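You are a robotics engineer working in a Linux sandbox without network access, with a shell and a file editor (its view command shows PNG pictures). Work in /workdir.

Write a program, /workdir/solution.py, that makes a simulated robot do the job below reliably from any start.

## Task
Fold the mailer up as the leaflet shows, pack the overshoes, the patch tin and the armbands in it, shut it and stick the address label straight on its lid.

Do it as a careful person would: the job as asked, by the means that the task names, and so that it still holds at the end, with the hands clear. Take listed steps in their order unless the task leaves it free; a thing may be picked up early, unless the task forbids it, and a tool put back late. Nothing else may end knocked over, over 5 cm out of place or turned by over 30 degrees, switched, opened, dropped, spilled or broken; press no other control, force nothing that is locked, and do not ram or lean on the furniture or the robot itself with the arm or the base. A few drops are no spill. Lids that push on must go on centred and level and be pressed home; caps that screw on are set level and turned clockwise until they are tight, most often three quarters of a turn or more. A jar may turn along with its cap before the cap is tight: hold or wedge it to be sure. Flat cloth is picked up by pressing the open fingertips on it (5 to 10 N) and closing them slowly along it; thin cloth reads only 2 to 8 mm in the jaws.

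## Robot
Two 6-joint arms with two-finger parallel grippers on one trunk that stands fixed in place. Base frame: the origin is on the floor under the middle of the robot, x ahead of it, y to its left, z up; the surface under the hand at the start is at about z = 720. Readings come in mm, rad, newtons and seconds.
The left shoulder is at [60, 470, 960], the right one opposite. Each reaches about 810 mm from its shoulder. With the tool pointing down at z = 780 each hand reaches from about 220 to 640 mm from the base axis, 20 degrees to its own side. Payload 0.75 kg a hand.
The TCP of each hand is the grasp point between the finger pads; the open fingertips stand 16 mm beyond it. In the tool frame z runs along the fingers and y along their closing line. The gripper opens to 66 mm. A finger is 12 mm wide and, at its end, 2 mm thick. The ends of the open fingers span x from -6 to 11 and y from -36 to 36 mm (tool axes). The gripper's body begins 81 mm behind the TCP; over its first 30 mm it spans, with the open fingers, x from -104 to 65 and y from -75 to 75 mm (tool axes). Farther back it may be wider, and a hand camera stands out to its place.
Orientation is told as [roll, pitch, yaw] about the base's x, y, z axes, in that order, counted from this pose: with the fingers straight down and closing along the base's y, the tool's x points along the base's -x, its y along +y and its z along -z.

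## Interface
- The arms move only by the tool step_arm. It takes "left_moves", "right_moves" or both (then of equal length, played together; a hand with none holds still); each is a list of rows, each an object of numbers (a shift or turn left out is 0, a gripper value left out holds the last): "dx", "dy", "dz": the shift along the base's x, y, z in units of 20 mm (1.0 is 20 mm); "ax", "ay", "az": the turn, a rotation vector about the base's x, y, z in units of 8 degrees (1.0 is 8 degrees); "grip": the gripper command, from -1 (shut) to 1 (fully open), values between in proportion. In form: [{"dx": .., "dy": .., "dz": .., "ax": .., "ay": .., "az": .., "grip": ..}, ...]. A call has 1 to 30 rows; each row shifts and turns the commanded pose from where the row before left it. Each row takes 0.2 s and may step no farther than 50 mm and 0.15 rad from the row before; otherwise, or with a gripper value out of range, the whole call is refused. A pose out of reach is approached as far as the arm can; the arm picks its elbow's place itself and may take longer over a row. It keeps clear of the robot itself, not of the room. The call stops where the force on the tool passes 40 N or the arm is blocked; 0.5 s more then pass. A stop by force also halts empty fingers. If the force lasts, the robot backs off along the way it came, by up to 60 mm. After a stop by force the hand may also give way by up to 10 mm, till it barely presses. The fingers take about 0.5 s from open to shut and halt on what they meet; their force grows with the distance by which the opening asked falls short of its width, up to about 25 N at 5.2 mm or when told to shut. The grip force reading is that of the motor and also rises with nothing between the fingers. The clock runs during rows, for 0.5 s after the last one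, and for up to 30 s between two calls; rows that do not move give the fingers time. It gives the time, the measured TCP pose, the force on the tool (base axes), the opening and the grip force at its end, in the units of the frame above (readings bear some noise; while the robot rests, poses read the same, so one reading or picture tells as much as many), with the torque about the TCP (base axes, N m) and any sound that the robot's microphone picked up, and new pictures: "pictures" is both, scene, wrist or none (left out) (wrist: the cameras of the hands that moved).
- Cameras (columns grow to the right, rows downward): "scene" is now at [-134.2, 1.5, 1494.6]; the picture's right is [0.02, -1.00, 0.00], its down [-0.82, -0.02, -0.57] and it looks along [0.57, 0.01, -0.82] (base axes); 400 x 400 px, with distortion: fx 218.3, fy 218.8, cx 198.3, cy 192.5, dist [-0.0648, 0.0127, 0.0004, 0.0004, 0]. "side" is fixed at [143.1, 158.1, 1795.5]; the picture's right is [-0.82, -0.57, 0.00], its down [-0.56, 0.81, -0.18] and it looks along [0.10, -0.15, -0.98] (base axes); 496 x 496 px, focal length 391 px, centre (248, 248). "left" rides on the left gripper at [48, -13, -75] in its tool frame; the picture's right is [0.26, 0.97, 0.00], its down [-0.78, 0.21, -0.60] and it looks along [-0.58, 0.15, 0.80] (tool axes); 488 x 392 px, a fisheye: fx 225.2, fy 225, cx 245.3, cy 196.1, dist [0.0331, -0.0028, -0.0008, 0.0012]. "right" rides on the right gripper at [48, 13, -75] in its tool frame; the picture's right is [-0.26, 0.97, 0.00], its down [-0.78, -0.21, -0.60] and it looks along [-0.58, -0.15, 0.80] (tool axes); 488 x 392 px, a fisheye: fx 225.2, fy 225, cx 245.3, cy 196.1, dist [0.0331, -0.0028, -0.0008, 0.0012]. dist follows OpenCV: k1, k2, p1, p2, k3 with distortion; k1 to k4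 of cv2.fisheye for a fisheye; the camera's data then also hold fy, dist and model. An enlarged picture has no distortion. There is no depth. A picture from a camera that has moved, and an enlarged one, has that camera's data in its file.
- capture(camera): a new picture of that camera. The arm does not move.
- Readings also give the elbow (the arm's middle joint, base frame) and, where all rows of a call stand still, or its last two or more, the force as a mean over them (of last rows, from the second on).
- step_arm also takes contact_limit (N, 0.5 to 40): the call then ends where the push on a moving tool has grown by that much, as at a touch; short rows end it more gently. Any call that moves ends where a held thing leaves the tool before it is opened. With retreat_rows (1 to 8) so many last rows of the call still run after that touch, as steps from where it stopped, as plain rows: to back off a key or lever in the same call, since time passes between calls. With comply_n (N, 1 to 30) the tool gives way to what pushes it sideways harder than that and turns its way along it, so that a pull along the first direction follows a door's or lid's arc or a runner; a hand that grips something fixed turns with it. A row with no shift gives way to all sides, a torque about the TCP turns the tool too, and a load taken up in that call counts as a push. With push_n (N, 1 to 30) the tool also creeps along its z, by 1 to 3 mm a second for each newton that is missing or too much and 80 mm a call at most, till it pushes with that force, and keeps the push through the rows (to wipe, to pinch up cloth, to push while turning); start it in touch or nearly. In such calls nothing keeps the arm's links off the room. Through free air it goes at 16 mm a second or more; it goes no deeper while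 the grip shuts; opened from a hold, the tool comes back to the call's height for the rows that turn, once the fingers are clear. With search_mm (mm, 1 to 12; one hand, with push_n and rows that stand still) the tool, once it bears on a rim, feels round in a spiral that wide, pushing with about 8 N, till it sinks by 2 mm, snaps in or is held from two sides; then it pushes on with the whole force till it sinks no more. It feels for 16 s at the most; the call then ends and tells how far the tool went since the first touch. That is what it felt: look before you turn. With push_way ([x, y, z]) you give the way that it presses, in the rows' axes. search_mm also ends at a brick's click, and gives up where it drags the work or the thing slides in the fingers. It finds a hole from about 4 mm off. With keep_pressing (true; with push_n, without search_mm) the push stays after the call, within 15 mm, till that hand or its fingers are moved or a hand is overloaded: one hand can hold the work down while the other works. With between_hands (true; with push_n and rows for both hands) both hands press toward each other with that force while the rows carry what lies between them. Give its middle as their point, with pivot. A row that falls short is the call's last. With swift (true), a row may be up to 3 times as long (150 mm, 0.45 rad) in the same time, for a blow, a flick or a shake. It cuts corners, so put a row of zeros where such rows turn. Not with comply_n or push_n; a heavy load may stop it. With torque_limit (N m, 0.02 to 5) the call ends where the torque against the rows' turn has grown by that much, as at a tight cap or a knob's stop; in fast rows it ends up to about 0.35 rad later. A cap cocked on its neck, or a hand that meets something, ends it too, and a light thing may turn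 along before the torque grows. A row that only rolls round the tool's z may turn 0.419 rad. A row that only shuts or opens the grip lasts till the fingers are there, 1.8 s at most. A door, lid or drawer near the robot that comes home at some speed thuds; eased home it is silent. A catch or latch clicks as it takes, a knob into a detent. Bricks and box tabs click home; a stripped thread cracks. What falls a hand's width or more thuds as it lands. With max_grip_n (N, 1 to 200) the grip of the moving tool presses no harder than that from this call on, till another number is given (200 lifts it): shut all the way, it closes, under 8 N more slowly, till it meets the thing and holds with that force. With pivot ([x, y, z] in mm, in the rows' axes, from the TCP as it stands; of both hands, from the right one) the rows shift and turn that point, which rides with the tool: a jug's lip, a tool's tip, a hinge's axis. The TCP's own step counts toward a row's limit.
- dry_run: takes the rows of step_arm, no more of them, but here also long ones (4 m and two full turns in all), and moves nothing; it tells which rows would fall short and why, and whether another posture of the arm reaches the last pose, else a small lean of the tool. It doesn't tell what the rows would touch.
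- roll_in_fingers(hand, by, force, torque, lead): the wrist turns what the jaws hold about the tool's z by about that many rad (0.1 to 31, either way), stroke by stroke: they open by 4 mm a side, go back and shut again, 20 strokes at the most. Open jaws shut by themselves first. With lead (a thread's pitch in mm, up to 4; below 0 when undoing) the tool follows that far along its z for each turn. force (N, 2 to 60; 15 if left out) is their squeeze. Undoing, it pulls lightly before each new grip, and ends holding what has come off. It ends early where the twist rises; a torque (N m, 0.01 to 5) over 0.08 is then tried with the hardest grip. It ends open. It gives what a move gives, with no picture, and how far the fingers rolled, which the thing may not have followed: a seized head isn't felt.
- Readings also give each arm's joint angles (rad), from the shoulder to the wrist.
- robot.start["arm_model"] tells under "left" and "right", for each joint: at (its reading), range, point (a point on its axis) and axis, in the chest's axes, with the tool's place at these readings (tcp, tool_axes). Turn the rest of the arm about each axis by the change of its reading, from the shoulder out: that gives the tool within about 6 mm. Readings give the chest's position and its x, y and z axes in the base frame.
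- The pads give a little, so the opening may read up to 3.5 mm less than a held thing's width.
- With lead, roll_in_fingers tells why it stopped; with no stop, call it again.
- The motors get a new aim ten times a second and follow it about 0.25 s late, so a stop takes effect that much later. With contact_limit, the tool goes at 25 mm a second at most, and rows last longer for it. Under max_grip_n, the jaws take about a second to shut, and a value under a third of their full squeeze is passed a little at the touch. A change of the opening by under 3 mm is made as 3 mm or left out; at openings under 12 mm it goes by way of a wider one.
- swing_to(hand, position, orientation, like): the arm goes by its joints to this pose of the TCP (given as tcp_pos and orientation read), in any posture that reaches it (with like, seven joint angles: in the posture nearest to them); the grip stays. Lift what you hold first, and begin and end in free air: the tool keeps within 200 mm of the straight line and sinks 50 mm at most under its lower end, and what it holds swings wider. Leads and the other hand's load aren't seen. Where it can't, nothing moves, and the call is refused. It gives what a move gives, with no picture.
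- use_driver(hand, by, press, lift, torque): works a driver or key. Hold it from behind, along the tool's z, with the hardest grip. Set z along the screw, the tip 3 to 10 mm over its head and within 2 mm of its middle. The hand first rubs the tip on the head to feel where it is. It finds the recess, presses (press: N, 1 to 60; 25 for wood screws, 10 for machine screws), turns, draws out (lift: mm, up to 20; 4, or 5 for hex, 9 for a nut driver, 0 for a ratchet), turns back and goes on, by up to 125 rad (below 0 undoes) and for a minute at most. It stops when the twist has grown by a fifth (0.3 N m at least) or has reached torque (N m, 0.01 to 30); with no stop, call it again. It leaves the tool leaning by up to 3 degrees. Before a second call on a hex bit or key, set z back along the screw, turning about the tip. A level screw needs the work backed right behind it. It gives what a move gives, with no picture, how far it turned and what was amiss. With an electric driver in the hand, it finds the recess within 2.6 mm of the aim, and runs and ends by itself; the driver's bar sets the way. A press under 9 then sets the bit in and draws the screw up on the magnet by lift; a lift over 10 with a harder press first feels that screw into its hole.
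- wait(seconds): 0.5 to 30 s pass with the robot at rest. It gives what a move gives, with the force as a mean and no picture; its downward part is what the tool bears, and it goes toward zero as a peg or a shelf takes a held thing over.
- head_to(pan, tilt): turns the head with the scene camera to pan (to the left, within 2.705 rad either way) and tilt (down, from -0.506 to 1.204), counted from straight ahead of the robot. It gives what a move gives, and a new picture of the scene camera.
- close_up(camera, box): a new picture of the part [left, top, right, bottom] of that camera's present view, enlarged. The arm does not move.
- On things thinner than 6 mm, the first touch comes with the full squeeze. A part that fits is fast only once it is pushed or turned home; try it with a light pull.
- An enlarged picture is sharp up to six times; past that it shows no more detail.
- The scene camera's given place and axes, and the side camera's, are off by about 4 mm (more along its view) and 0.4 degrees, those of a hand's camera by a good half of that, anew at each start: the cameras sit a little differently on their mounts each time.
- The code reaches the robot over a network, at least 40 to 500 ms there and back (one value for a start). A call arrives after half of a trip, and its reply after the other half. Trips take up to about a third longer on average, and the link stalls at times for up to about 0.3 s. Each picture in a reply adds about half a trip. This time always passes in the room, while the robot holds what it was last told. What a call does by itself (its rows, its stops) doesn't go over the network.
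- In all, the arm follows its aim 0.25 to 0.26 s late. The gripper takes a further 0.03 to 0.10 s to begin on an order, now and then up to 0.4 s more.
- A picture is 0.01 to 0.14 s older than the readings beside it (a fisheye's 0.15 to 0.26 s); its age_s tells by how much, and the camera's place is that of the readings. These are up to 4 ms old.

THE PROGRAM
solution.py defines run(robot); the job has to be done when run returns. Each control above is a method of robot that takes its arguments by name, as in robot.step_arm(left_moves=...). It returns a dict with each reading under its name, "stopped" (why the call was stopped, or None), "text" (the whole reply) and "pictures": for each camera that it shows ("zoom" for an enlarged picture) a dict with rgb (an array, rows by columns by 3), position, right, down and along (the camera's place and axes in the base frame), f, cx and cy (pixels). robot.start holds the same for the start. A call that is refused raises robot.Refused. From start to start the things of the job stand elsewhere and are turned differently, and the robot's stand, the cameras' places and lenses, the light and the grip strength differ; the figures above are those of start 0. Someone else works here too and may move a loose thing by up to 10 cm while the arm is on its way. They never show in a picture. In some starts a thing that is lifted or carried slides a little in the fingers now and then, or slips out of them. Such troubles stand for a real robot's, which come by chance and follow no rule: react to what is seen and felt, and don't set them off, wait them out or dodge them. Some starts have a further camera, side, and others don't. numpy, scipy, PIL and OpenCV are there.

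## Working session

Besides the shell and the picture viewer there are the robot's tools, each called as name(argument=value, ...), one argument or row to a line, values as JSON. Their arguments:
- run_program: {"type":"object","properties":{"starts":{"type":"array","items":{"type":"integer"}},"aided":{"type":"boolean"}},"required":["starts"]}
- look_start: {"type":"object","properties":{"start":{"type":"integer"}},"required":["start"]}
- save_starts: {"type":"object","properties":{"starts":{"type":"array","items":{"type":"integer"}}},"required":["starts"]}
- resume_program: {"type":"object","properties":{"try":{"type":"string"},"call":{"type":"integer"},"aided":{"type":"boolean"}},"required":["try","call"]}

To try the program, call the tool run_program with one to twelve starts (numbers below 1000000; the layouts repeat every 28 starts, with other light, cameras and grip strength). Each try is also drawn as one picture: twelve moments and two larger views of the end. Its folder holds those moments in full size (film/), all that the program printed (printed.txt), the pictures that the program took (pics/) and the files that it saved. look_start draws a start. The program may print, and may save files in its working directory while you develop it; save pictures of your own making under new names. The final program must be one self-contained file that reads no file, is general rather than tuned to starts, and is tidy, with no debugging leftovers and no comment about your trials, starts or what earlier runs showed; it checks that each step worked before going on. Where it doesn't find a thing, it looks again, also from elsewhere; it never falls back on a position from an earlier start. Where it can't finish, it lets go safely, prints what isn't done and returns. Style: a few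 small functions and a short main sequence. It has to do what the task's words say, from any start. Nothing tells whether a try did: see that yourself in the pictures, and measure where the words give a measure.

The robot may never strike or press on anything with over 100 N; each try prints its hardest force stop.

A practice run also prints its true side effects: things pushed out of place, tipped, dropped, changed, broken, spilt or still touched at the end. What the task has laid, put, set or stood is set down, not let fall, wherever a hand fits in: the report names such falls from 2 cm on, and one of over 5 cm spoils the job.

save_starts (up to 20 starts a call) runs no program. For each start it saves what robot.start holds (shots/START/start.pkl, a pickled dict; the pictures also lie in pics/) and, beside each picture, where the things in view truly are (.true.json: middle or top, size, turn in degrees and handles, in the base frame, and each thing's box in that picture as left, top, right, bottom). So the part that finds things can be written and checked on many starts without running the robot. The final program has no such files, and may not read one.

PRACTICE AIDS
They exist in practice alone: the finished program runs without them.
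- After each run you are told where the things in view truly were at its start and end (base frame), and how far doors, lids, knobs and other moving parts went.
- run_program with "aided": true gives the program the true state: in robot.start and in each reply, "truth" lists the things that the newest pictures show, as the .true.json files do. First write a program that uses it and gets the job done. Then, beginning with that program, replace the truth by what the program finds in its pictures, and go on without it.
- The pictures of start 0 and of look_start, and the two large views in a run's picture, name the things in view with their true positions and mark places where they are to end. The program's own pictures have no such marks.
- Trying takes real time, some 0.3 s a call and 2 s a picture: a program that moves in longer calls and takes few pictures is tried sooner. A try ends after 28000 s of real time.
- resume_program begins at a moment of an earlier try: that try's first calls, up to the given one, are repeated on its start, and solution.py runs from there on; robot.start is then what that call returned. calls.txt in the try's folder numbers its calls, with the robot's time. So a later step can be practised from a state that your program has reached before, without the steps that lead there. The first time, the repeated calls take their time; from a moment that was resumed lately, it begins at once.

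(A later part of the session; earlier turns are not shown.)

```bash
cd /workdir && ls && wc -l src/*.py && cat src/a_kin.py src/b_ctl.py
```

```text
old_e_fold_A.py
old_e_fold_B.py
old_e_fold_C.py
old_f_sides.py
old_f_sides2.py
pics
runs
shots
solution.py
src
start0
tools
   96 src/a_kin.py
  212 src/b_ctl.py
  285 src/c_vis.py
  197 src/d_box.py
  175 src/dev.py
  207 src/e_fold.py
   12 src/exp.py
  122 src/f_sides.py
 1306 total
import cv2
import numpy as np
from scipy.ndimage import map_coordinates
from scipy.optimize import least_squares
from scipy.spatial.transform import Rotation

# ---------------------------------------------------------------- kinematics

SIDE = {"right": 1, "left": -1}
DOWN = np.diag([-1.0, 1.0, -1.0])                       # tool axes with the fingers straight down
FLANGE = np.array([[0, 0, 1], [0, 1, 0], [-1, 0, 0.0]])  # tool axes in the last link's axes
TIP = np.array([3.8, 0.0, 16.0])                        # middle of the fingers' ends, from the TCP
HAND = 199.7                                            # wrist to TCP
LIMITS = np.array([[-3.0, -1.75, 0.7, -2.93, 0.2, -2.93], [3.0, 1.18, 3.05, 2.93, 2.14, 2.93]])
FRICTION = np.radians([0.18, 1.08, 0.56, 0.25, 0.25, 0.2])  # how far each joint trails its command
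STIFFNESS = 1000.0 * np.array([130, 280, 440, 120, 150, 30])   # of the joints, N mm per rad
TABLE = 720.0


class Trouble(Exception):
    """A step could not be done."""


class Slipped(Trouble):
    """A move ended because something left the fingers."""


def vec(*a):
    return np.array(a, float)


def unit(v):
    return v / (np.linalg.norm(v, axis=-1, keepdims=True) + 1e-12)


def rot_x(a):
    c, s = np.cos(a), np.sin(a)
    return np.array([[1, 0, 0], [0, c, -s], [0, s, c]])


def rot_y(a):
    c, s = np.cos(a), np.sin(a)
    return np.array([[c, 0, s], [0, 1, 0], [-s, 0, c]])


def rot_z(a):
    c, s = np.cos(a), np.sin(a)
    return np.array([[c, -s, 0], [s, c, 0], [0, 0, 1]])


def turn(w):
    return cv2.Rodrigues(np.asarray(w, float))[0]


def turn_of(R):
    return Rotation.from_matrix(R).as_rotvec()


def tool(toward=0.0, lean=0.0, yaw=None):
    """Tool axes: fingers down, turned by yaw, then leant so that they point toward an azimuth (degrees)."""
    a = np.radians(toward)
    return turn(np.radians(lean) * vec(np.sin(a), -np.cos(a), 0)) @ rot_z(a if yaw is None else np.radians(yaw)) @ DOWN


def chain(hand, q):
    """TCP, tool axes, and the points and axes of the joints."""
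    s = SIDE[hand]
    shoulder = vec(60, -470 * s, 960)
    waist = rot_z(s * q[0])
    elbow = shoulder + waist @ rot_y(q[1]) @ vec(60, 0, 300)
    fore = waist @ rot_y(q[1] + q[2] - np.pi / 2)
    wrist = elbow + 300 * fore[:, 0]
    rolled = fore @ rot_x(s * q[3])
    last = rolled @ rot_y(q[4]) @ rot_x(s * q[5])
    points = np.array([shoulder, shoulder, elbow, wrist, wrist, wrist])
    axes = np.array([s * waist[:, 2], waist[:, 1], waist[:, 1], s * fore[:, 0], rolled[:, 1], s * last[:, 0]])
    return wrist + HAND * last[:, 0], last @ FLANGE, points, axes


def joints_for(hand, tcp, R, near=None):
    """Joint angles for a TCP pose, with the wrist as in 'near' or else bent forward; None if the arm is too short."""
    s = SIDE[hand]
    last = R @ FLANGE.T
    w = tcp - HAND * last[:, 0] - vec(60, -470 * s, 960)
    a, r, upper, bend = np.arctan2(w[1], w[0]), np.hypot(w[0], w[1]), np.hypot(60, 300), np.arctan2(60, 300)
    d = np.hypot(r, w[2])
    if d > upper + 299:
        return None
    q2 = np.pi / 2 - np.arctan2(w[2], r) - np.arccos((upper**2 + d * d - 300**2) / (2 * upper * d)) - bend
    q3 = np.pi - np.arccos((upper**2 + 300**2 - d * d) / (2 * upper * 300)) + bend
    M = (rot_z(a) @ rot_y(q2 + q3 - np.pi / 2)).T @ last
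    both = [vec(s * a, q2, q3, s * np.arctan2(g * M[1, 0], -g * M[2, 0]), g * np.arccos(np.clip(M[0, 0], -1, 1)),
                s * np.arctan2(g * M[0, 1], g * M[0, 2])) for g in (1, -1)]
    return both[0] if near is None else min(both, key=lambda q: np.abs(q - near)[3:].sum())


# ---------------------------------------------------------------- moving the arms

class Arm:
    """One arm: where its fingertips truly are, and what to command so that they get to a goal."""

    def __init__(self, hand, reply):
        self.hand = hand
        self.set_errors(np.zeros(18))
        self.opening = 66.0
        self.q = np.delete(reply[hand + "_joint angles"], 2)
        self.command = (reply[hand + "_tcp_pos"] + vec(0, 0, 4), DOWN)
        self.drift = np.zeros(6)        # what the joints' commands are off by, learned in free motion
        self.bent = np.zeros(6)         # what they are ahead by in order to exert a force
        self.read(reply)
        self.aim = self.q
        self.goal = self.pose()

    def read(self, reply):
        tcp = np.array(reply[self.hand + "_tcp_pos"])
        R = Rotation.from_euler("xyz", reply[self.hand + "_orientation"]).as_matrix() @ DOWN
        told = np.delete(reply[self.hand + "_joint angles"], 2)
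        fine = joints_for(self.hand, tcp, R, told)
        self.q = told if fine is None or np.abs(fine - told).max() > 0.02 else fine
        self.gap = reply[self.hand + "_opening"]
        self.force = np.array(reply[self.hand + "_force"])

    def set_errors(self, errors):
        """Joint offsets, shift and turn of the arm's foot, shift and turn of its camera (mm, degrees)."""
        self.offsets, self.mount = np.radians(errors[:6]), errors[12:]
        self.foot_turn = turn(np.radians(errors[9:12]))
        foot = vec(60, -470 * SIDE[self.hand], 960)
        self.foot_shift = errors[6:9] + foot - self.foot_turn @ foot

    def pose(self, q=None):
        """True place of the fingertips and true tool axes."""
        tcp, R = chain(self.hand, (self.q if q is None else q) + self.offsets)[:2]
        return self.foot_turn @ (tcp + R @ TIP) + self.foot_shift, self.foot_turn @ R

    def solve(self, p, R, near=None):
        """Joint readings that put the fingertips here, leant a little where the joints ask for it; None if out of reach."""
        back = self.foot_turn.T
        q = joints_for(self.hand, back @ (p - R @ TIP - self.foot_shift), back @ R)
        if q is not None:
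            q = q - self.offsets
            if np.all((q > LIMITS[0]) & (q < LIMITS[1])) and (near is None or np.abs(q - near).max() < 1.5):
                return q
        if near is None:
            out = unit((p - vec(60, -470 * SIDE[self.hand], 0)) * [1, 1, 0])
            near = q if q is not None else self.solve(p - 40 * out, R)

        def misfit(q):
            at, axes = self.pose(q)
            return np.r_[at - p, 10 * turn_of(axes @ R.T), 0.3 * (q - near)]

        if near is not None:
            fit = least_squares(misfit, np.clip(near, LIMITS[0] + 1e-3, LIMITS[1] - 1e-3), bounds=LIMITS, x_scale=0.1, max_nfev=25)
            if np.linalg.norm(fit.fun[:3]) < 1 and np.linalg.norm(fit.fun[3:6]) < 5:
                return fit.x

    def joints(self, pose, near=None):
        q = self.solve(*pose[:2], near)
        if q is None:
            raise Trouble(f"the {self.hand} hand cannot reach {pose[0].round()}")
        return q

    def slack(self):
        """By how much each joint's command leads the joint."""
        told = joints_for(self.hand, *self.command, self.q)
        return np.zeros(6) if told is None else told - self.q - self.drift - self.bent

    def commands(self, path):
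        """Command poses for a path of joint angles and fingertip forces: each joint is led by its friction and its load."""
        lead, before, out = np.clip(self.slack(), -FRICTION, FRICTION), self.q + self.bent, []
        for q, force in path:
            tcp, _, points, axes = chain(self.hand, q)
            give = np.cross(axes, tcp - points) / STIFFNESS[:, None]
            self.bent = give @ force
            bias = 5 * (give[:, :2] @ force[:2]) * [1, 0, 1, 1, 1, 1] + [0, force[2] < -1, 0, 0, 0, 0]
            lead = np.clip(lead + 12 * (q + self.bent - before) + bias, -FRICTION, FRICTION)
            before = q + self.bent
            out.append(chain(self.hand, before + lead + self.drift)[:2])
        self.lead, self.aim = lead, path[-1][0]
        return out

    def learn(self):
        """After a free motion: put what is left of the error down to the commands."""
        slack = self.slack()
        sliding = np.abs(self.lead) > 0.99 * FRICTION
        extra = np.where(sliding, slack - self.lead, slack - np.clip(slack, -FRICTION, FRICTION))
        self.drift += 0.8 * np.clip(extra, -0.03, 0.03)


def load(pose):
    """The force that a pose is to be held with; a pose is a place, tool axes and perhaps a force."""
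    return pose[2] if len(pose) > 2 else np.zeros(3)


def between(a, b, t):
    return a[0] + t * (b[0] - a[0]), turn(t * turn_of(b[1] @ a[1].T)) @ a[1], load(a) + t * (load(b) - load(a))


def apart(a, b):
    return np.linalg.norm(np.r_[b[0] - a[0], 1.3 * (load(b) - load(a))]), np.linalg.norm(turn_of(b[1] @ a[1].T))


class Rig:
    """The robot, moved by true fingertip poses."""

    def __init__(self, robot):
        self.robot = robot
        self.arms = {hand: Arm(hand, robot.start) for hand in SIDE}
        self.clicks = 0

    def call(self, name, **args):
        reply = getattr(self.robot, name)(**args)
        self.clicks += sum(line.count("click") for line in reply["text"].splitlines() if line.startswith("heard"))
        if "left_tcp_pos" in reply:
            for arm in self.arms.values():
                arm.read(reply)
        return reply

    def play(self, paths, jaws={}):
        """Send joint paths of equal length, one row for each point; jaws gives openings to reach on the way."""
        poses = {hand: self.arms[hand].commands(path) for hand, path in paths.items()}
        rows = {hand: [] for hand in paths}
        at = {hand: self.arms[hand].command for hand in paths}
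        count = len(next(iter(poses.values())))
        for k in range(count):
            for hand, mm in jaws.items():
                self.arms[hand].opening += (mm - self.arms[hand].opening) / (count - k)
            gaps = [apart(at[hand], poses[hand][k]) for hand in paths]
            parts = int(max(max(d / 48, a / 0.145) for d, a in gaps)) + 1
            for hand in paths:
                shift, spin = poses[hand][k][0] - at[hand][0], turn_of(poses[hand][k][1] @ at[hand][1].T)
                values = np.r_[shift / 20 / parts, np.degrees(spin) / 8 / parts, self.arms[hand].opening / 33 - 1]
                rows[hand] += [dict(zip(("dx", "dy", "dz", "ax", "ay", "az", "grip"), values.tolist()))] * parts
                at[hand] = poses[hand][k]
        for k in range(0, len(next(iter(rows.values()))), 30):
            reply = self.call("step_arm", **{hand + "_moves": r[k:k + 30] for hand, r in rows.items()})
            if reply["stopped"] or "out of reach" in reply["text"]:
                for hand in paths:
                    arm = self.arms[hand]
                    arm.command, arm.goal, arm.aim = chain(hand, arm.q)[:2], arm.pose(), arm.q
                    arm.drift, arm.bent = np.zeros(6), np.zeros(6)
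                why = str(reply["stopped"] or "out of reach")
                raise (Slipped if "left the tool" in why else Trouble)("the arm was stopped: " + why)
        for hand in paths:
            self.arms[hand].command = at[hand]
        return reply

    def move(self, step=20.0, free=True, jaws={}, **ways):
        """Move hands along straight lines through fingertip poses; each hand gets equally many."""
        ways = {hand: [self.arms[hand].goal] + (w if isinstance(w, list) else [w]) for hand, w in ways.items()}
        paths = {hand: [] for hand in ways}
        for k in range(1, len(next(iter(ways.values())))):
            gaps = [apart(w[k - 1], w[k]) for w in ways.values()]
            n = int(max(max(d / step, a / min(0.13, step / 100)) for d, a in gaps)) + 1
            t = 0.0
            while t < 0.9999:
                now = {hand: paths[hand][-1][0] if paths[hand] else self.arms[hand].aim for hand in ways}
                for part in (1 / n, 0.5 / n, 0.25 / n):
                    later = min(1.0, t + part)
                    then = {hand: self.arms[hand].joints(between(w[k - 1], w[k], later), now[hand]) for hand, w in ways.items()}
                    if max(np.abs(then[hand] - now[hand]).max() for hand in ways) < 0.2:
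                        break
                t = later
                for hand, w in ways.items():
                    paths[hand].append((then[hand], between(w[k - 1], w[k], t)[2]))
        reply = self.play(paths, jaws)
        for hand, w in ways.items():
            self.arms[hand].goal = w[-1]
            if free is True or (free and hand in free):
                self.arms[hand].learn()
        return reply

    def work(self, step=8.0, jaws={}, **ways):
        """Move hands that are in touch with card, which may come and go between their fingers."""
        for _ in range(4):
            try:
                return self.move(step, False, jaws, **ways)
            except Slipped:
                ways = {hand: w[-1] if isinstance(w, list) else w for hand, w in ways.items()}

    def swing(self, **goals):
        """Move hands through free air by their joints, with the wrist in its usual posture."""
        ends = {hand: self.arms[hand].joints(goal) for hand, goal in goals.items()}
        n = int(max(np.max(np.abs(q - self.arms[hand].q) / [0.07, 0.07, 0.08, 0.13, 0.13, 0.13])
                    for hand, q in ends.items())) + 1
        self.play({hand: [(q, np.zeros(3)) for q in np.linspace(self.arms[hand].q, end, n + 1)[1:]] for hand, end in ends.items()})
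        for hand, goal in goals.items():
            self.arms[hand].goal = goal
            self.arms[hand].learn()

    def miss(self, hand):
        return self.arms[hand].pose()[0] - self.arms[hand].goal[0]

    def settle(self, *hands, within=1.0, tries=4):
        """Correct free hands until they are at their goals."""
        for _ in range(tries):
            off = [hand for hand in hands if np.linalg.norm(self.miss(hand)) > within]
            if not off:
                return
            self.move(**{hand: self.arms[hand].goal for hand in off})

    def grip(self, force=200, **openings):
        """Set the jaws' opening in mm and their greatest force, with the arms at rest."""
        for hand, mm in openings.items():
            self.arms[hand].opening = float(np.clip(mm, 0, 66))
        return self.call("step_arm", **{hand + "_moves": [{"grip": self.arms[hand].opening / 33 - 1}] * 2
                                        for hand in openings}, max_grip_n=force)
```

```bash
cd /workdir && cat src/d_box.py src/e_fold.py src/f_sides.py
```

```text
# ---------------------------------------------------------------- the mailer's panels

MID = 1.5       # height of the card's middle above the table


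def both_halves(half):
    return half + [(-u, v) for u, v in half[::-1]]


def make_panels():
    """Each panel: its parent, a point on its crease, the crease's axis, and its outline as it lies flat."""
    panels = {
        "base": (None, (0, 0), (1, 0), both_halves([(93.3, -54), (93.3, 54)])),
        "front": ("base", (0, -54), (-1, 0), both_halves([(5.2, -107.1), (9.1, -111.1), (11.2, -116.7), (90, -116.7), (90, -54)])),
        "back": ("base", (0, 54), (1, 0), both_halves([(90, 54), (90, 117)])),
        "lid": ("back", (0, 117), (1, 0), both_halves([(82.3, 117), (82.3, 221.5)])),
        "flap": ("lid", (0, 221.5), (1, 0), both_halves([(77.2, 221.5), (77.1, 256.7), (75.6, 263.9), (71.7, 270.1), (64, 276), (55.8, 277.8)]))}
    ear = [(90, 57), (135.5, 57), (139.3, 61.1), (139.3, 98.7), (114.8, 113), (90, 114.7)]
    sides = {
        "front ear": ("front", 90, [(u, -v) for u, v in ear]),
        "back ear": ("back", 90, ear),
        "wing": ("lid", 82.3, [(82.3, 119), (90.5, 120.6), (99.4, 124.3), (108, 130), (118.2, 139.8), (127.6, 151.5), (135.6, 164),
                               (135.5, 195.5), (82.3, 214.7)]),
        "outer": ("base", 93.3, [(93.3, -55.4), (156.6, -55.4), (156.6, 55.4), (93.3, 55.4)]),
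        "top": ("outer", 156.6, [(156.6, -51.2), (163.2, -51), (163.2, 51), (156.6, 51.2)]),
        "inner": ("top", 163.2, [(163.2, -51), (223.5, -48), (223.5, 48), (163.2, 51)])}
    for hand, s in SIDE.items():
        for name, (parent, u, outline) in sides.items():
            panels[f"{hand} {name}"] = (parent if parent in panels else f"{hand} {parent}", (s * u, 0), (0, -s),
                                        [(s * a, b) for a, b in outline])
    return panels


PANELS = make_panels()


def panel_poses(place, angles):
    """For each panel, the frame that takes its flat coordinates (w = 0 on the card's middle) into the room."""
    poses = {"base": (place[0] + place[1] @ vec(0, 0, MID), place[1])}
    for name, (parent, point, axis, _) in PANELS.items():
        if parent:
            p, R = poses[parent]
            fold = turn(np.radians(angles.get(name, 0.0)) * vec(*axis, 0))
            poses[name] = p + R @ (vec(*point, 0) - fold @ vec(*point, 0)), R @ fold
    return poses


MIRROR = np.diag([1.0, -1.0, 1.0])
OTHER = {"left": "right", "right": "left"}


def spot(rig, hand, point, aim, finger=0, opening=None):
    """Fingertip pose at a point of the mailer, told as for the right hand and mirrored for the left.

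    aim is as for tool(), with the lid's direction as azimuth 0; finger (1 or -1) puts that finger's inner edge there."""
    s, (at, B) = SIDE[hand], place_of(*rig.blank)
    R = aim if np.ndim(aim) == 2 else tool(*aim)
    R = rot_z(np.radians(rig.blank[2] + 90)) @ (R if s == 1 else MIRROR @ R @ MIRROR)
    opening = rig.arms[hand].opening if opening is None else opening
    return at + B @ (vec(*point) * [s, 1, 1]) - R[:, 1] * s * finger * opening / 2, R


def arc(radius, angle, behind=0.0):
    """Distance from a crease and height of a point on a panel that has been raised by an angle."""
    a = np.radians(angle)
    return radius * np.cos(a) + behind * np.sin(a), MID + radius * np.sin(a) - behind * np.cos(a)


def on_panel(name, angles, u, v, w=0.0):
    """Point of a right-hand panel in the mailer's frame, and the panel's turn in the axes of an aim."""
    p, R = panel_poses(place_of(0, 0, 0, 0), angles)[name]
    return p + R @ vec(u, v, w), rot_z(-np.pi / 2) @ R @ rot_z(np.pi / 2)


def shifted(pose, by):
    return pose[0] + by, pose[1]


def pushing(pose, force):
    return pose[0], pose[1], force


def pressing(pose, newtons):
    return pushing(pose, vec(0, 0, -newtons))


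def touching(rig, hand, u, v, aim):
    """Pose of shut fingertips that rest on the flat card."""
    p, R = spot(rig, hand, (u, v, 3), aim)
    return p + [0, 0, 5 * abs(R[2, 0]) + 2.5 * abs(R[2, 1])], R


def press(rig, newtons, **poses):
    """Come down on these poses from above and press."""
    rig.move(**{hand: [shifted(pose, vec(0, 0, z)) for z in (22, 5)] for hand, pose in poses.items()})
    rig.move(step=6, free=False, **{hand: [pressing(pose, 2), pressing(pose, newtons)] for hand, pose in poses.items()})


def backed(pose, mm):
    return shifted(pose, -mm * pose[1][:, 2])


def leave(rig, hand, back=0.0, up=0.0):
    """Draw a hand back along its fingers and upward, and take it aside."""
    rig.move(step=15, **{hand: shifted(backed(rig.arms[hand].pose(), back), vec(0, 0, up))})
    rig.swing(**{hand: spot(rig, hand, (265, -40, 200), (0, 0, 60))})


def hold(rig, hand, u, v, aim, newtons=12.0):
    """Press the card to the table with shut fingertips."""
    pose = touching(rig, hand, u, v, aim)
    rig.grip(**{hand: 0})
    rig.swing(**{hand: shifted(backed(pose, 50), vec(0, 0, 70))})
    press(rig, newtons, **{hand: pose})


def room(rig, place, outline):
    """How far an outline in the mailer's frame stays from the other things on the table."""
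    at, B = place_of(*place)
    points = outline @ B[:2, :2].T + at[:2]
    gaps = []
    for x, y, yaw, length, width in rig.obstacles.values():
        off = np.abs((points - [x, y]) @ rot_z(np.radians(yaw))[:2, :2]) - [length / 2, width / 2]
        gaps.append((np.linalg.norm(np.maximum(off, 0), axis=1) + np.minimum(off.max(1), 0)).min())
    return min(gaps)


def best_place(rig, wish, reach, outline):
    """The place near a wished one that leaves an outline most room."""
    def worth(place):
        off = np.abs(place - wish)
        return min(room(rig, place, outline), 30) - 0.25 * off[0] - 0.04 * off[1] - 0.6 * off[2]
    return max((wish + [x, y, yaw] for x in range(reach[0], reach[1] + 1, 6) for y in range(-160, 200, 4) for yaw in (-6, -3, 0, 3, 6)), key=worth)


def firm_point(rig, hand):
    """A point of the flat blank on a hand's own side, well away from its cuts."""
    def depth(point):
        return min(14, max(cv2.pointPolygonTest(np.float32(panel[3]), tuple(point), True) for panel in PANELS.values()))
    B = place_of(*rig.blank)[1]
    return max(((B.T @ vec(x, -y * SIDE[hand], 0))[:2] for y in (105, 115, 90, 125, 80) for x in (75, 85, 95, 65)), key=depth)


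def drag(rig, goal, points, outline):
    """Slide the mailer to a place with the shut fingertips of both hands, set on these points of it."""
    def tips(place):
        at, B = place_of(*place)
        return {hand: (at + B @ vec(*points[hand], 3), tool(0, 0, -90 * s)) for hand, s in SIDE.items()}

    def route(by):
        return np.vstack([np.linspace(rig.blank, by, 5)[1:], np.linspace(by, goal, 5)[1:]])

    middle = (rig.blank + goal) / 2
    turns = (rig.blank[2], middle[2], goal[2])
    by = max((vec(middle[0] + x, middle[1] + y, yaw) for x in (-30, -15, 0, 15, 30) for y in range(-45, 46, 15) for yaw in turns),
             key=lambda by: np.mean([min(room(rig, place, outline), 15) for place in route(by)]) - 0.01 * np.abs(by - middle).sum())
    note('route', goal, [round(room(rig, place, outline)) for place in route(by)])
    rig.grip(left=0, right=0)
    start = tips(rig.blank)
    rig.swing(**{hand: shifted(pose, vec(0, 0, 100)) for hand, pose in start.items()})
    press(rig, 5, **start)
    first = {hand: rig.arms[hand].pose()[0] - start[hand][0] for hand in SIDE}
    way = [tips(place) for place in route(by)]
    rig.move(step=8, free=False, **{hand: [pressing(w[hand], 5) for w in way] for hand in SIDE})
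    for _ in range(2):
        lag = {hand: (way[-1][hand][0] + first[hand] - rig.arms[hand].pose()[0]) * [1, 1, 0] for hand in SIDE}
        if max(np.linalg.norm(d) for d in lag.values()) > 3:
            rig.move(step=5, free=False, **{hand: pressing(shifted(rig.arms[hand].goal, lag[hand]), 5) for hand in SIDE})
    rig.move(step=10, **{hand: [shifted(rig.arms[hand].pose(), vec(0, 0, z)) for z in (3, 100)] for hand in SIDE})
    rig.blank = np.array(goal, float)


def lift(rig, hand, height=40.0):
    """Raise a hand straight up from where it is."""
    rig.move(step=10, **{hand: shifted(rig.arms[hand].pose(), vec(0, 0, height))})


def pry(rig, hand, point, radius, aim, upto=40, force=7.0):
    """Raise a flat panel by pushing its edge toward the other hand. point(d, z) lies d from the crease at height z."""
    def at(d, z):
        return spot(rig, hand, point(d, z), aim, -1)

    arm = rig.arms[hand]
    push = force * unit((rig.arms[OTHER[hand]].pose()[0] - at(radius, 0)[0]) * [1, 1, 0])
    rig.move(**{hand: [at(radius + 7, 30), at(radius + 7, 6)]})
    unloaded, edge = arm.gap, at(radius - 1, 0)
    rig.move(step=3, free=False, **{hand: [pressing(at(radius + 7, 0), 1.2), pressing(edge, 1.2),
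                                           pushing(edge, push - [0, 0, 1.2]), pushing(edge, push)]})
    for radius in np.arange(radius - 1, radius - 9, -1.5):
        if arm.gap - unloaded > 0.8:
            break
        rig.move(free=False, **{hand: pushing(at(radius - 1.5, 0), push)})
    note('push', where(rig, hand, -1), round(arm.gap - unloaded, 1), radius)
    rig.move(step=2, free=False, **{hand: [pushing(at(*arc(radius, angle, 1.5)), push) for angle in (5, 10)]})
    rig.move(step=4, free=False, **{hand: [pushing(at(*arc(radius, angle, 2)), push) for angle in np.linspace(16, upto, 4)]})
    rep(rig,'pried',hand,-1)
    rig.move(step=8, **{hand: [at(*arc(radius + 8, angle)) for angle in (upto - 8, 15, 6)]})
# ---------------------------------------------------------------- the front and back wall and their ears

FLAT = rim(CUT, 8.0)[0][:, :2]
NARROW = FLAT[np.abs(FLAT[:, 1]) < 120]


def lay_straight(rig):
    """Turn the flat blank to face the robot, with room for a finger beside its left wing."""
    fingers = [(-185, 165), (-185, 195)]
    goal = best_place(rig, vec(300, 0, -90), (-24, 24), np.vstack([FLAT, fingers]))
    drag(rig, goal, {hand: firm_point(rig, hand) for hand in SIDE}, FLAT)


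def on_wing(rig, back, fold, depth=25):
    """Pose of the left fingertips round the lid's left wing."""
    p, R = on_panel("right wing", {"back": back, "right wing": fold}, 82.3 + depth, 178)
    return spot(rig, "left", p, R @ rot_z(np.radians(np.interp(back, *WING_SWIVEL))) @ tool(90, 90, 180))


WING_SWIVEL = ((0, 10, 55), (0, 0, 31))


def raise_back_wall(rig):
    """Pry the lid's left wing up, take it in the jaws and raise the back wall by it."""
    def under(u, z):
        return spot(rig, "left", (u, 178, z), (90, 50, 180), 1)

    rig.grip(left=60)
    rig.swing(left=spot(rig, "left", (145, 180, 70), (90, 12, 0), -1))
    hold(rig, "right", 30, 180, (70, 33, 70))
    look(rig)
    pry(rig, "left", lambda d, z: (82.3 + d, 180, z), 53.3, (90, 12, 0), 44, 5)
    rig.move(left=spot(rig, "left", (155, 170, 130), (90, 25, 0), -1))
    rig.swing(left=under(165, 90))
    look(rig)
    rig.move(left=[under(152, 15), under(148, 4)])
    rig.work(left=under(104, 3))
    lift(rig, "right")
    hold(rig, "right", 20, -2, (0, 8, -90))
    look(rig)
    rig.work(step=5, jaws={"left": 14}, left=on_wing(rig, 0, 44))
    rig.grip(left=0)
    rig.move(step=10, free=False, left=[on_wing(rig, b, 44 - 0.8 * b) for b in range(10, 81, 10)])
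    rig.call("wait", seconds=6)
    rep(rig,'up','left')
    rig.move(step=10, free=False, left=[on_wing(rig, 68, -10), on_wing(rig, 55, 0)])
    rig.angles["back"] = 55
    leave(rig, "right", 20, 80)
    look(rig)


def crease_back_wall(rig):
    """Draw the mailer away from the robot's deck by its wing, and bend the back wall so far over that it will stand upright."""
    arm = rig.arms["left"]
    rig.blank = best_place(rig, vec(385, 0, -90), (0, 0), NARROW)
    goal = rig.blank
    rig.move(step=8, free=False, left=on_wing(rig, 55, 0))
    rep(rig,'carried','left')
    for a, force in ((70, 1), (85, 3), (100, 4), (115, 3), (130, 3), (140, 4)):
        rig.blank = goal
        rig.move(step=6, free=False, left=[pressing(on_wing(rig, b, min(0, (110 - b) / 3)), force) for b in (a - 7, a)])
        rep(rig,a,'left')
    rig.blank = goal
    last, force = on_wing(rig, 151, -14), 6
    for _ in range(5):
        rig.move(step=4, free=False, left=pressing(last, force))
        rig.call("wait", seconds=1.5)
        force = np.clip(force + 0.7 * rig.miss("left")[2], 0, 14)
        rep(rig,(rig.miss("left"),force),'left')
    rig.blank = goal
    rig.move(step=10, free=False, left=[on_wing(rig, a, min(0, (110 - a) / 3)) for a in (135, 120, 105, 90)])
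    rep(rig,'back','left')
    rig.blank = goal
    rig.grip(left=25)
    rig.angles["back"] = 88
    rig.move(left=on_wing(rig, 90, 0, 85))
    leave(rig, "left", 0, 30)
    look(rig)


def lift_front_wall(rig):
    """Pry the left front ear up, take it in the jaws and lift the front wall by it."""
    def at(u, v, z, lean):
        return spot(rig, "left", (u, v, z), (90, lean, 0), -1)

    def ear(front, depth=13):
        p, R = on_panel("right front ear", {"front": front, "right front ear": 54}, 90 + depth, -99)
        return spot(rig, "left", p, R @ rot_z(np.radians(-0.6 * front)) @ tool(90, 90, 0))

    rig.grip(left=60)
    rig.swing(left=at(147, -80, 80, 12))
    hold(rig, "right", 20, -80, (90, 25, 0))
    look(rig)
    pry(rig, "left", lambda d, z: (90 + d, -80, z), 49.3, (90, 12, 0), 48, 5)
    rig.move(left=at(150, -88, 14, 40))
    look(rig)
    rig.move(left=at(146, -90, 5, 40))
    rig.work(left=at(106, -99, 4, 38))
    lift(rig, "right")
    hold(rig, "right", 32, -20, (80, 32, 175), 14)
    look(rig)
    rig.work(step=5, jaws={"left": 14}, left=ear(0))
    rig.grip(left=0)
    rep(rig,'pinched','left')
    rig.move(step=6, free=False, left=[pressing(ear(a), -4) for a in (12, 24, 36, 48)])
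    rig.call("wait", seconds=4)
    rep(rig,'lifted','left')
    rig.move(free=False, left=ear(30))
    rig.grip(left=25)
    rig.angles.update({"front": 22, "left front ear": 25})
    rig.move(left=ear(35, 80))
    look(rig)


def raise_front_wall(rig):
    """Get a finger under the lifted front wall and push it upright."""
    def edge(d, z, opening=None):
        return spot(rig, "left", (44, -54 - d, z), (70, 16, -90), -1, opening)

    rig.grip(left=60)
    rig.swing(left=edge(70, 90))
    rig.move(left=[edge(70, 35), edge(70, 7)])
    rig.work(step=5, left=[edge(57, 8), edge(44, 24), edge(30, 37)])
    rig.work(step=5, jaws={"left": 40}, left=[edge(14, 45, 53), edge(0, 48, 46), edge(-14, 47, 40)])
    rig.call("wait", seconds=3)
    rep(rig,'up','left',-1)
    rig.move(left=[edge(20, 50), edge(50, 50), edge(50, 90)])
    rig.angles["front"] = 52
    leave(rig, "right", 20, 80)
    look(rig)


# the fingertips' way round an ear: the wall's and the ear's angle, their place on the ear, and their aim
EAR_WAYS = {
    "back": ((84, -45, 44, 38, (104, 34, 95)), (85, 0, 44, 38, (80, 30, 82)), (86, 35, 43, 34, (75, 29, 88)), (85, 70, 42, 30, (70, 37, 79)),
             (80, 105, 41, 28, (69, 48, 62)), (72, 135, 40, 28, (67, 56, 63)), (67, 158, 40, 28, (67, 59, 60))),
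    "front": tuple((88, angle, 41, height, (100, 9, 180)) for angle, height in (
        (-30, 38), (0, 34), (35, 30), (70, 28), (105, 28), (135, 28), (152, 28)))}


def on_ear(rig, hand, wall, tilt, angle, radius, height, aim):
    """Pose of the fingertips on the outer face of an ear."""
    name, v = f"right {wall} ear", (54 + height) * (1 if wall == "back" else -1)
    return spot(rig, hand, on_panel(name, {wall: tilt, name: angle}, 90 + radius, v, -6)[0], aim)


def fold_ear(rig, hand, wall):
    """Swing an ear round its crease and keep it there for a while."""
    way = [on_ear(rig, hand, wall, *w) for w in EAR_WAYS[wall]]
    over = [on_ear(rig, hand, wall, tilt, angle, 58, 66, aim) for tilt, angle, _, _, aim in EAR_WAYS[wall][2::-1]]
    rig.grip(**{hand: 0})
    rig.swing(**{hand: shifted(over[0], vec(0, 0, 50))})
    rig.move(step=15, **{hand: over + way[:1]})
    rig.work(step=8, **{hand: way[1:]})
    rig.call("wait", seconds=5)
    rep(rig,wall+' ear',hand)
    rig.move(step=12, **{hand: way[-2:1:-1] + [shifted(over[0], vec(0, 0, 50))]})
    rig.angles[f"{hand} {wall} ear"] = 90
    look(rig)


def fold_back_ear(rig, hand):
    """Fold a back ear in while the other hand presses the base down and keeps the lid from tipping forward."""
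    other = OTHER[hand]
    way = [spot(rig, other, point, (90, 25, -90)) for point in ((60, -52, 140), (32, -40, 55), (25, -27, 20), (25, -15, 12), (25, -15, 5))]
    rig.grip(**{other: 0})
    rig.swing(**{other: way[0]})
    rig.move(step=12, **{other: way[1:4]})
    rig.move(step=6, free=False, **{other: pressing(way[4], 12)})
    look(rig)
    fold_ear(rig, hand, "back")
    leave(rig, hand, 20, 30)
    rig.move(step=10, **{other: way[3]})
    rig.move(**{other: way[2::-1]})
    leave(rig, other)


def on_front(rig, hand, v=-52.5, z=4.0, opening=3.0):
    """Pose of a hand that straddles the front wall, by the place of its inner fingertip."""
    return spot(rig, hand, (36, v, z), (90, 14, -90), 1, opening)


def take_front_wall(rig, hand):
    """Straddle the front wall and shut the jaws, so that they stand it upright and hold the mailer by it."""
    rig.grip(**{hand: 66})
    rig.swing(**{hand: on_front(rig, hand, -40, 110, 66)})
    rig.move(**{hand: [on_front(rig, hand, -40, 60, 66), on_front(rig, hand, -42, 12, 66)]})
    rig.work(step=5, **{hand: pressing(on_front(rig, hand, -44, 4, 66), 4)})
    rig.work(step=3, jaws={hand: 12}, **{hand: pressing(on_front(rig, hand, -49, 4, 12), 4)})
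    rig.grip(**{hand: 0})
    rig.work(step=5, **{hand: pressing(on_front(rig, hand), 10)})
    rig.angles["front"] = 90
    rep(rig,'taken',hand)


def carry(rig, hand, place):
    """Slide the mailer by the front wall that a hand holds."""
    rig.work(**{hand: pressing(on_front(rig, hand), 1)})
    rig.blank = place
    rig.work(**{hand: [pressing(on_front(rig, hand), newtons) for newtons in (1, 10)]})


def let_go(rig, hand, opening=66):
    """Ease a hand's push, open it and draw it out upward."""
    rig.work(**{hand: rig.arms[hand].pose()})
    rig.grip(**{hand: opening})
    lift(rig, hand, 100)
# ---------------------------------------------------------------- the side walls

def right_back_wall(rig, hand):
    """Push the back wall upright by a wing."""
    def at(angle, u):
        return spot(rig, hand, on_panel("back", {"back": angle}, u, 172, -7)[0], (104, 38, 95))

    rig.grip(**{hand: 0})
    rig.swing(**{hand: at(58, 175)})
    rig.work(step=12, **{hand: [at(58, 108), at(75, 108), at(95, 108)]})
    rep(rig,'upright',hand)
    rig.move(step=12, **{hand: [at(78, 115), at(78, 175)]})
    rig.angles["back"] = 86


def leaning(lean):
    """Aim of a hand that works on a side from outside, with its jaws across the wall."""
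    return tool(0, 9, 0) @ DOWN @ tool(90, lean, 180)


def tipped(rig, pose, degrees):
    """A pose turned with the mailer as its front is raised."""
    at, B = place_of(*rig.blank)
    edge, R = at + 55 * B[:, 1], turn(-np.radians(degrees) * B[:, 0])
    return edge + R @ (pose[0] - edge), R @ pose[1]


def raise_side(rig, hand):
    """Tip the mailer to get a finger under a side, and stand its outer wall up."""
    inward = place_of(*rig.blank)[1][:, 0] * -SIDE[hand]
    holder, held = OTHER[hand], rig.arms[OTHER[hand]].goal

    def at(u, v, z, lean, push=0):
        return pushing(spot(rig, hand, (u, v, z), leaning(lean), 1, 60), push * inward)

    rig.grip(**{hand: 60})
    rig.swing(**{hand: at(250, -25, 110, 38)})
    rig.work(**{holder: [tipped(rig, held, angle) for angle in (0, 8, 16, 25)]})
    rep(rig,'tipped',holder)
    rig.move(step=10, **{hand: [at(244, -25, 40, 38), at(226, -25, 18, 38)]})
    rig.work(step=5, **{hand: at(206, -25, 16, 38, 1)})
    rep(rig,'under',hand,1)
    rig.work(step=5, **{hand: [at(202, -22, 18, 37, 2), at(198, -18, 21, 35, 2), at(194, -14, 25, 32, 2), at(190, -10, 28, 30, 2)],
                        holder: [tipped(rig, held, 16), tipped(rig, held, 8), held[:2], held]})
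    rep(rig,'bent',hand,1)
    rig.work(step=5, **{hand: [at(u, -5, z, lean, 3) for u, z, lean in (
        (172, 28, 26), (160, 42, 25), (146, 60, 22), (123, 75, 18), (96, 81, 14), (81, 79, 12))]})
    rig.call("wait", seconds=3)
    rep(rig,'stood',hand,1)
    rig.move(step=12, **{hand: [at(125, -5, 90, 12), at(170, -5, 135, 12)]})
    look(rig)


def on_side(rig, hand, outer, roll, radius, off, lean, opening):
    """Pose with the inner fingertip at the underside of a side's inner wall."""
    top = min(roll, 85)
    angles = {"right outer": outer, "right top": top, "right inner": roll - top}
    return spot(rig, hand, on_panel("right inner", angles, 163.2 + radius, -8, -off)[0], leaning(lean), -1, opening)


def roll_side(rig, hand):
    """Stand an outer wall up, roll the inner wall over the ears, and pinch the two until the tabs click."""
    def go(opening, *way, step=8):
        rig.work(step=step, jaws={hand: opening}, **{hand: [on_side(rig, hand, *w) for w in way]})
        rep(rig,str(way[-1][:2]),hand,-1)

    start = on_side(rig, hand, 45, 22, 36, 14, 15, 66)
    rig.grip(**{hand: 66})
    rig.move(**{hand: [shifted(start, vec(0, 0, 60)), start]})
    go(66, (60, 45, 36, 3, 15, 66), (75, 60, 38, 3, 15, 66))
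    go(66, (90, 75, 40, 2, 12, 66))
    go(66, (92, 100, 41, 2, 10, 66))
    go(66, (92, 120, 42, 2, 6, 66))
    go(46, (92, 138, 43, 2, 3, 46), step=4)
    checkpoint(rig,'loose'+hand)

    def at(u, z, opening, lean=0, force=0):
        return pressing(spot(rig, hand, (u, -8, z), leaning(lean), -1, opening), force)

    clicks = rig.clicks + 2
    for u, z, opening in ((58, 16, 38), (68, 14, 26), (77, 14, 17), (85, 14, 9)):
        rig.work(step=3, jaws={hand: opening}, **{hand: at(u, z, opening, 0, 2 * (opening < 20))})
        rep(rig,opening,hand,-1)
    for lean in (7, 9, 11):
        if rig.clicks >= clicks:
            break
        rig.grip(**{hand: 16})
        rig.work(step=3, **{hand: at(81.5, 16, 16, lean)})
        rig.grip(**{hand: 0})
        rig.work(step=3, **{hand: at(85, 16, 9, -7, 5)})
        rep(rig,'rolled',hand,-1)
    rig.work(step=5, jaws={hand: 30}, **{hand: at(74.5, 18, 30)})
    rig.move(step=10, **{hand: at(74.5, 110, 30)})
    leave(rig, hand)
    look(rig)


def fold_sides(rig):
    take_front_wall(rig, "right")
    look(rig)
    fold_ear(rig, "left", "front")
    right_back_wall(rig, "left")
    checkpoint(rig,'ear')
    raise_side(rig, "left")
    roll_side(rig, "left")
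    checkpoint(rig,'left')
    second_side(rig)


def second_side(rig):
    outline = np.vstack([np.maximum(NARROW, [-130, -200]), [(330, -50), (330, 10)]])
    carry(rig, "right", best_place(rig, vec(385, 0, -90), (0, 0), outline))
    look(rig)
    let_go(rig, "right")
    leave(rig, "right")
    take_front_wall(rig, "left")
    look(rig)
    fold_ear(rig, "right", "front")
    checkpoint(rig,'ear2')
    raise_side(rig, "right")
    roll_side(rig, "right")
    checkpoint(rig,'right')
```

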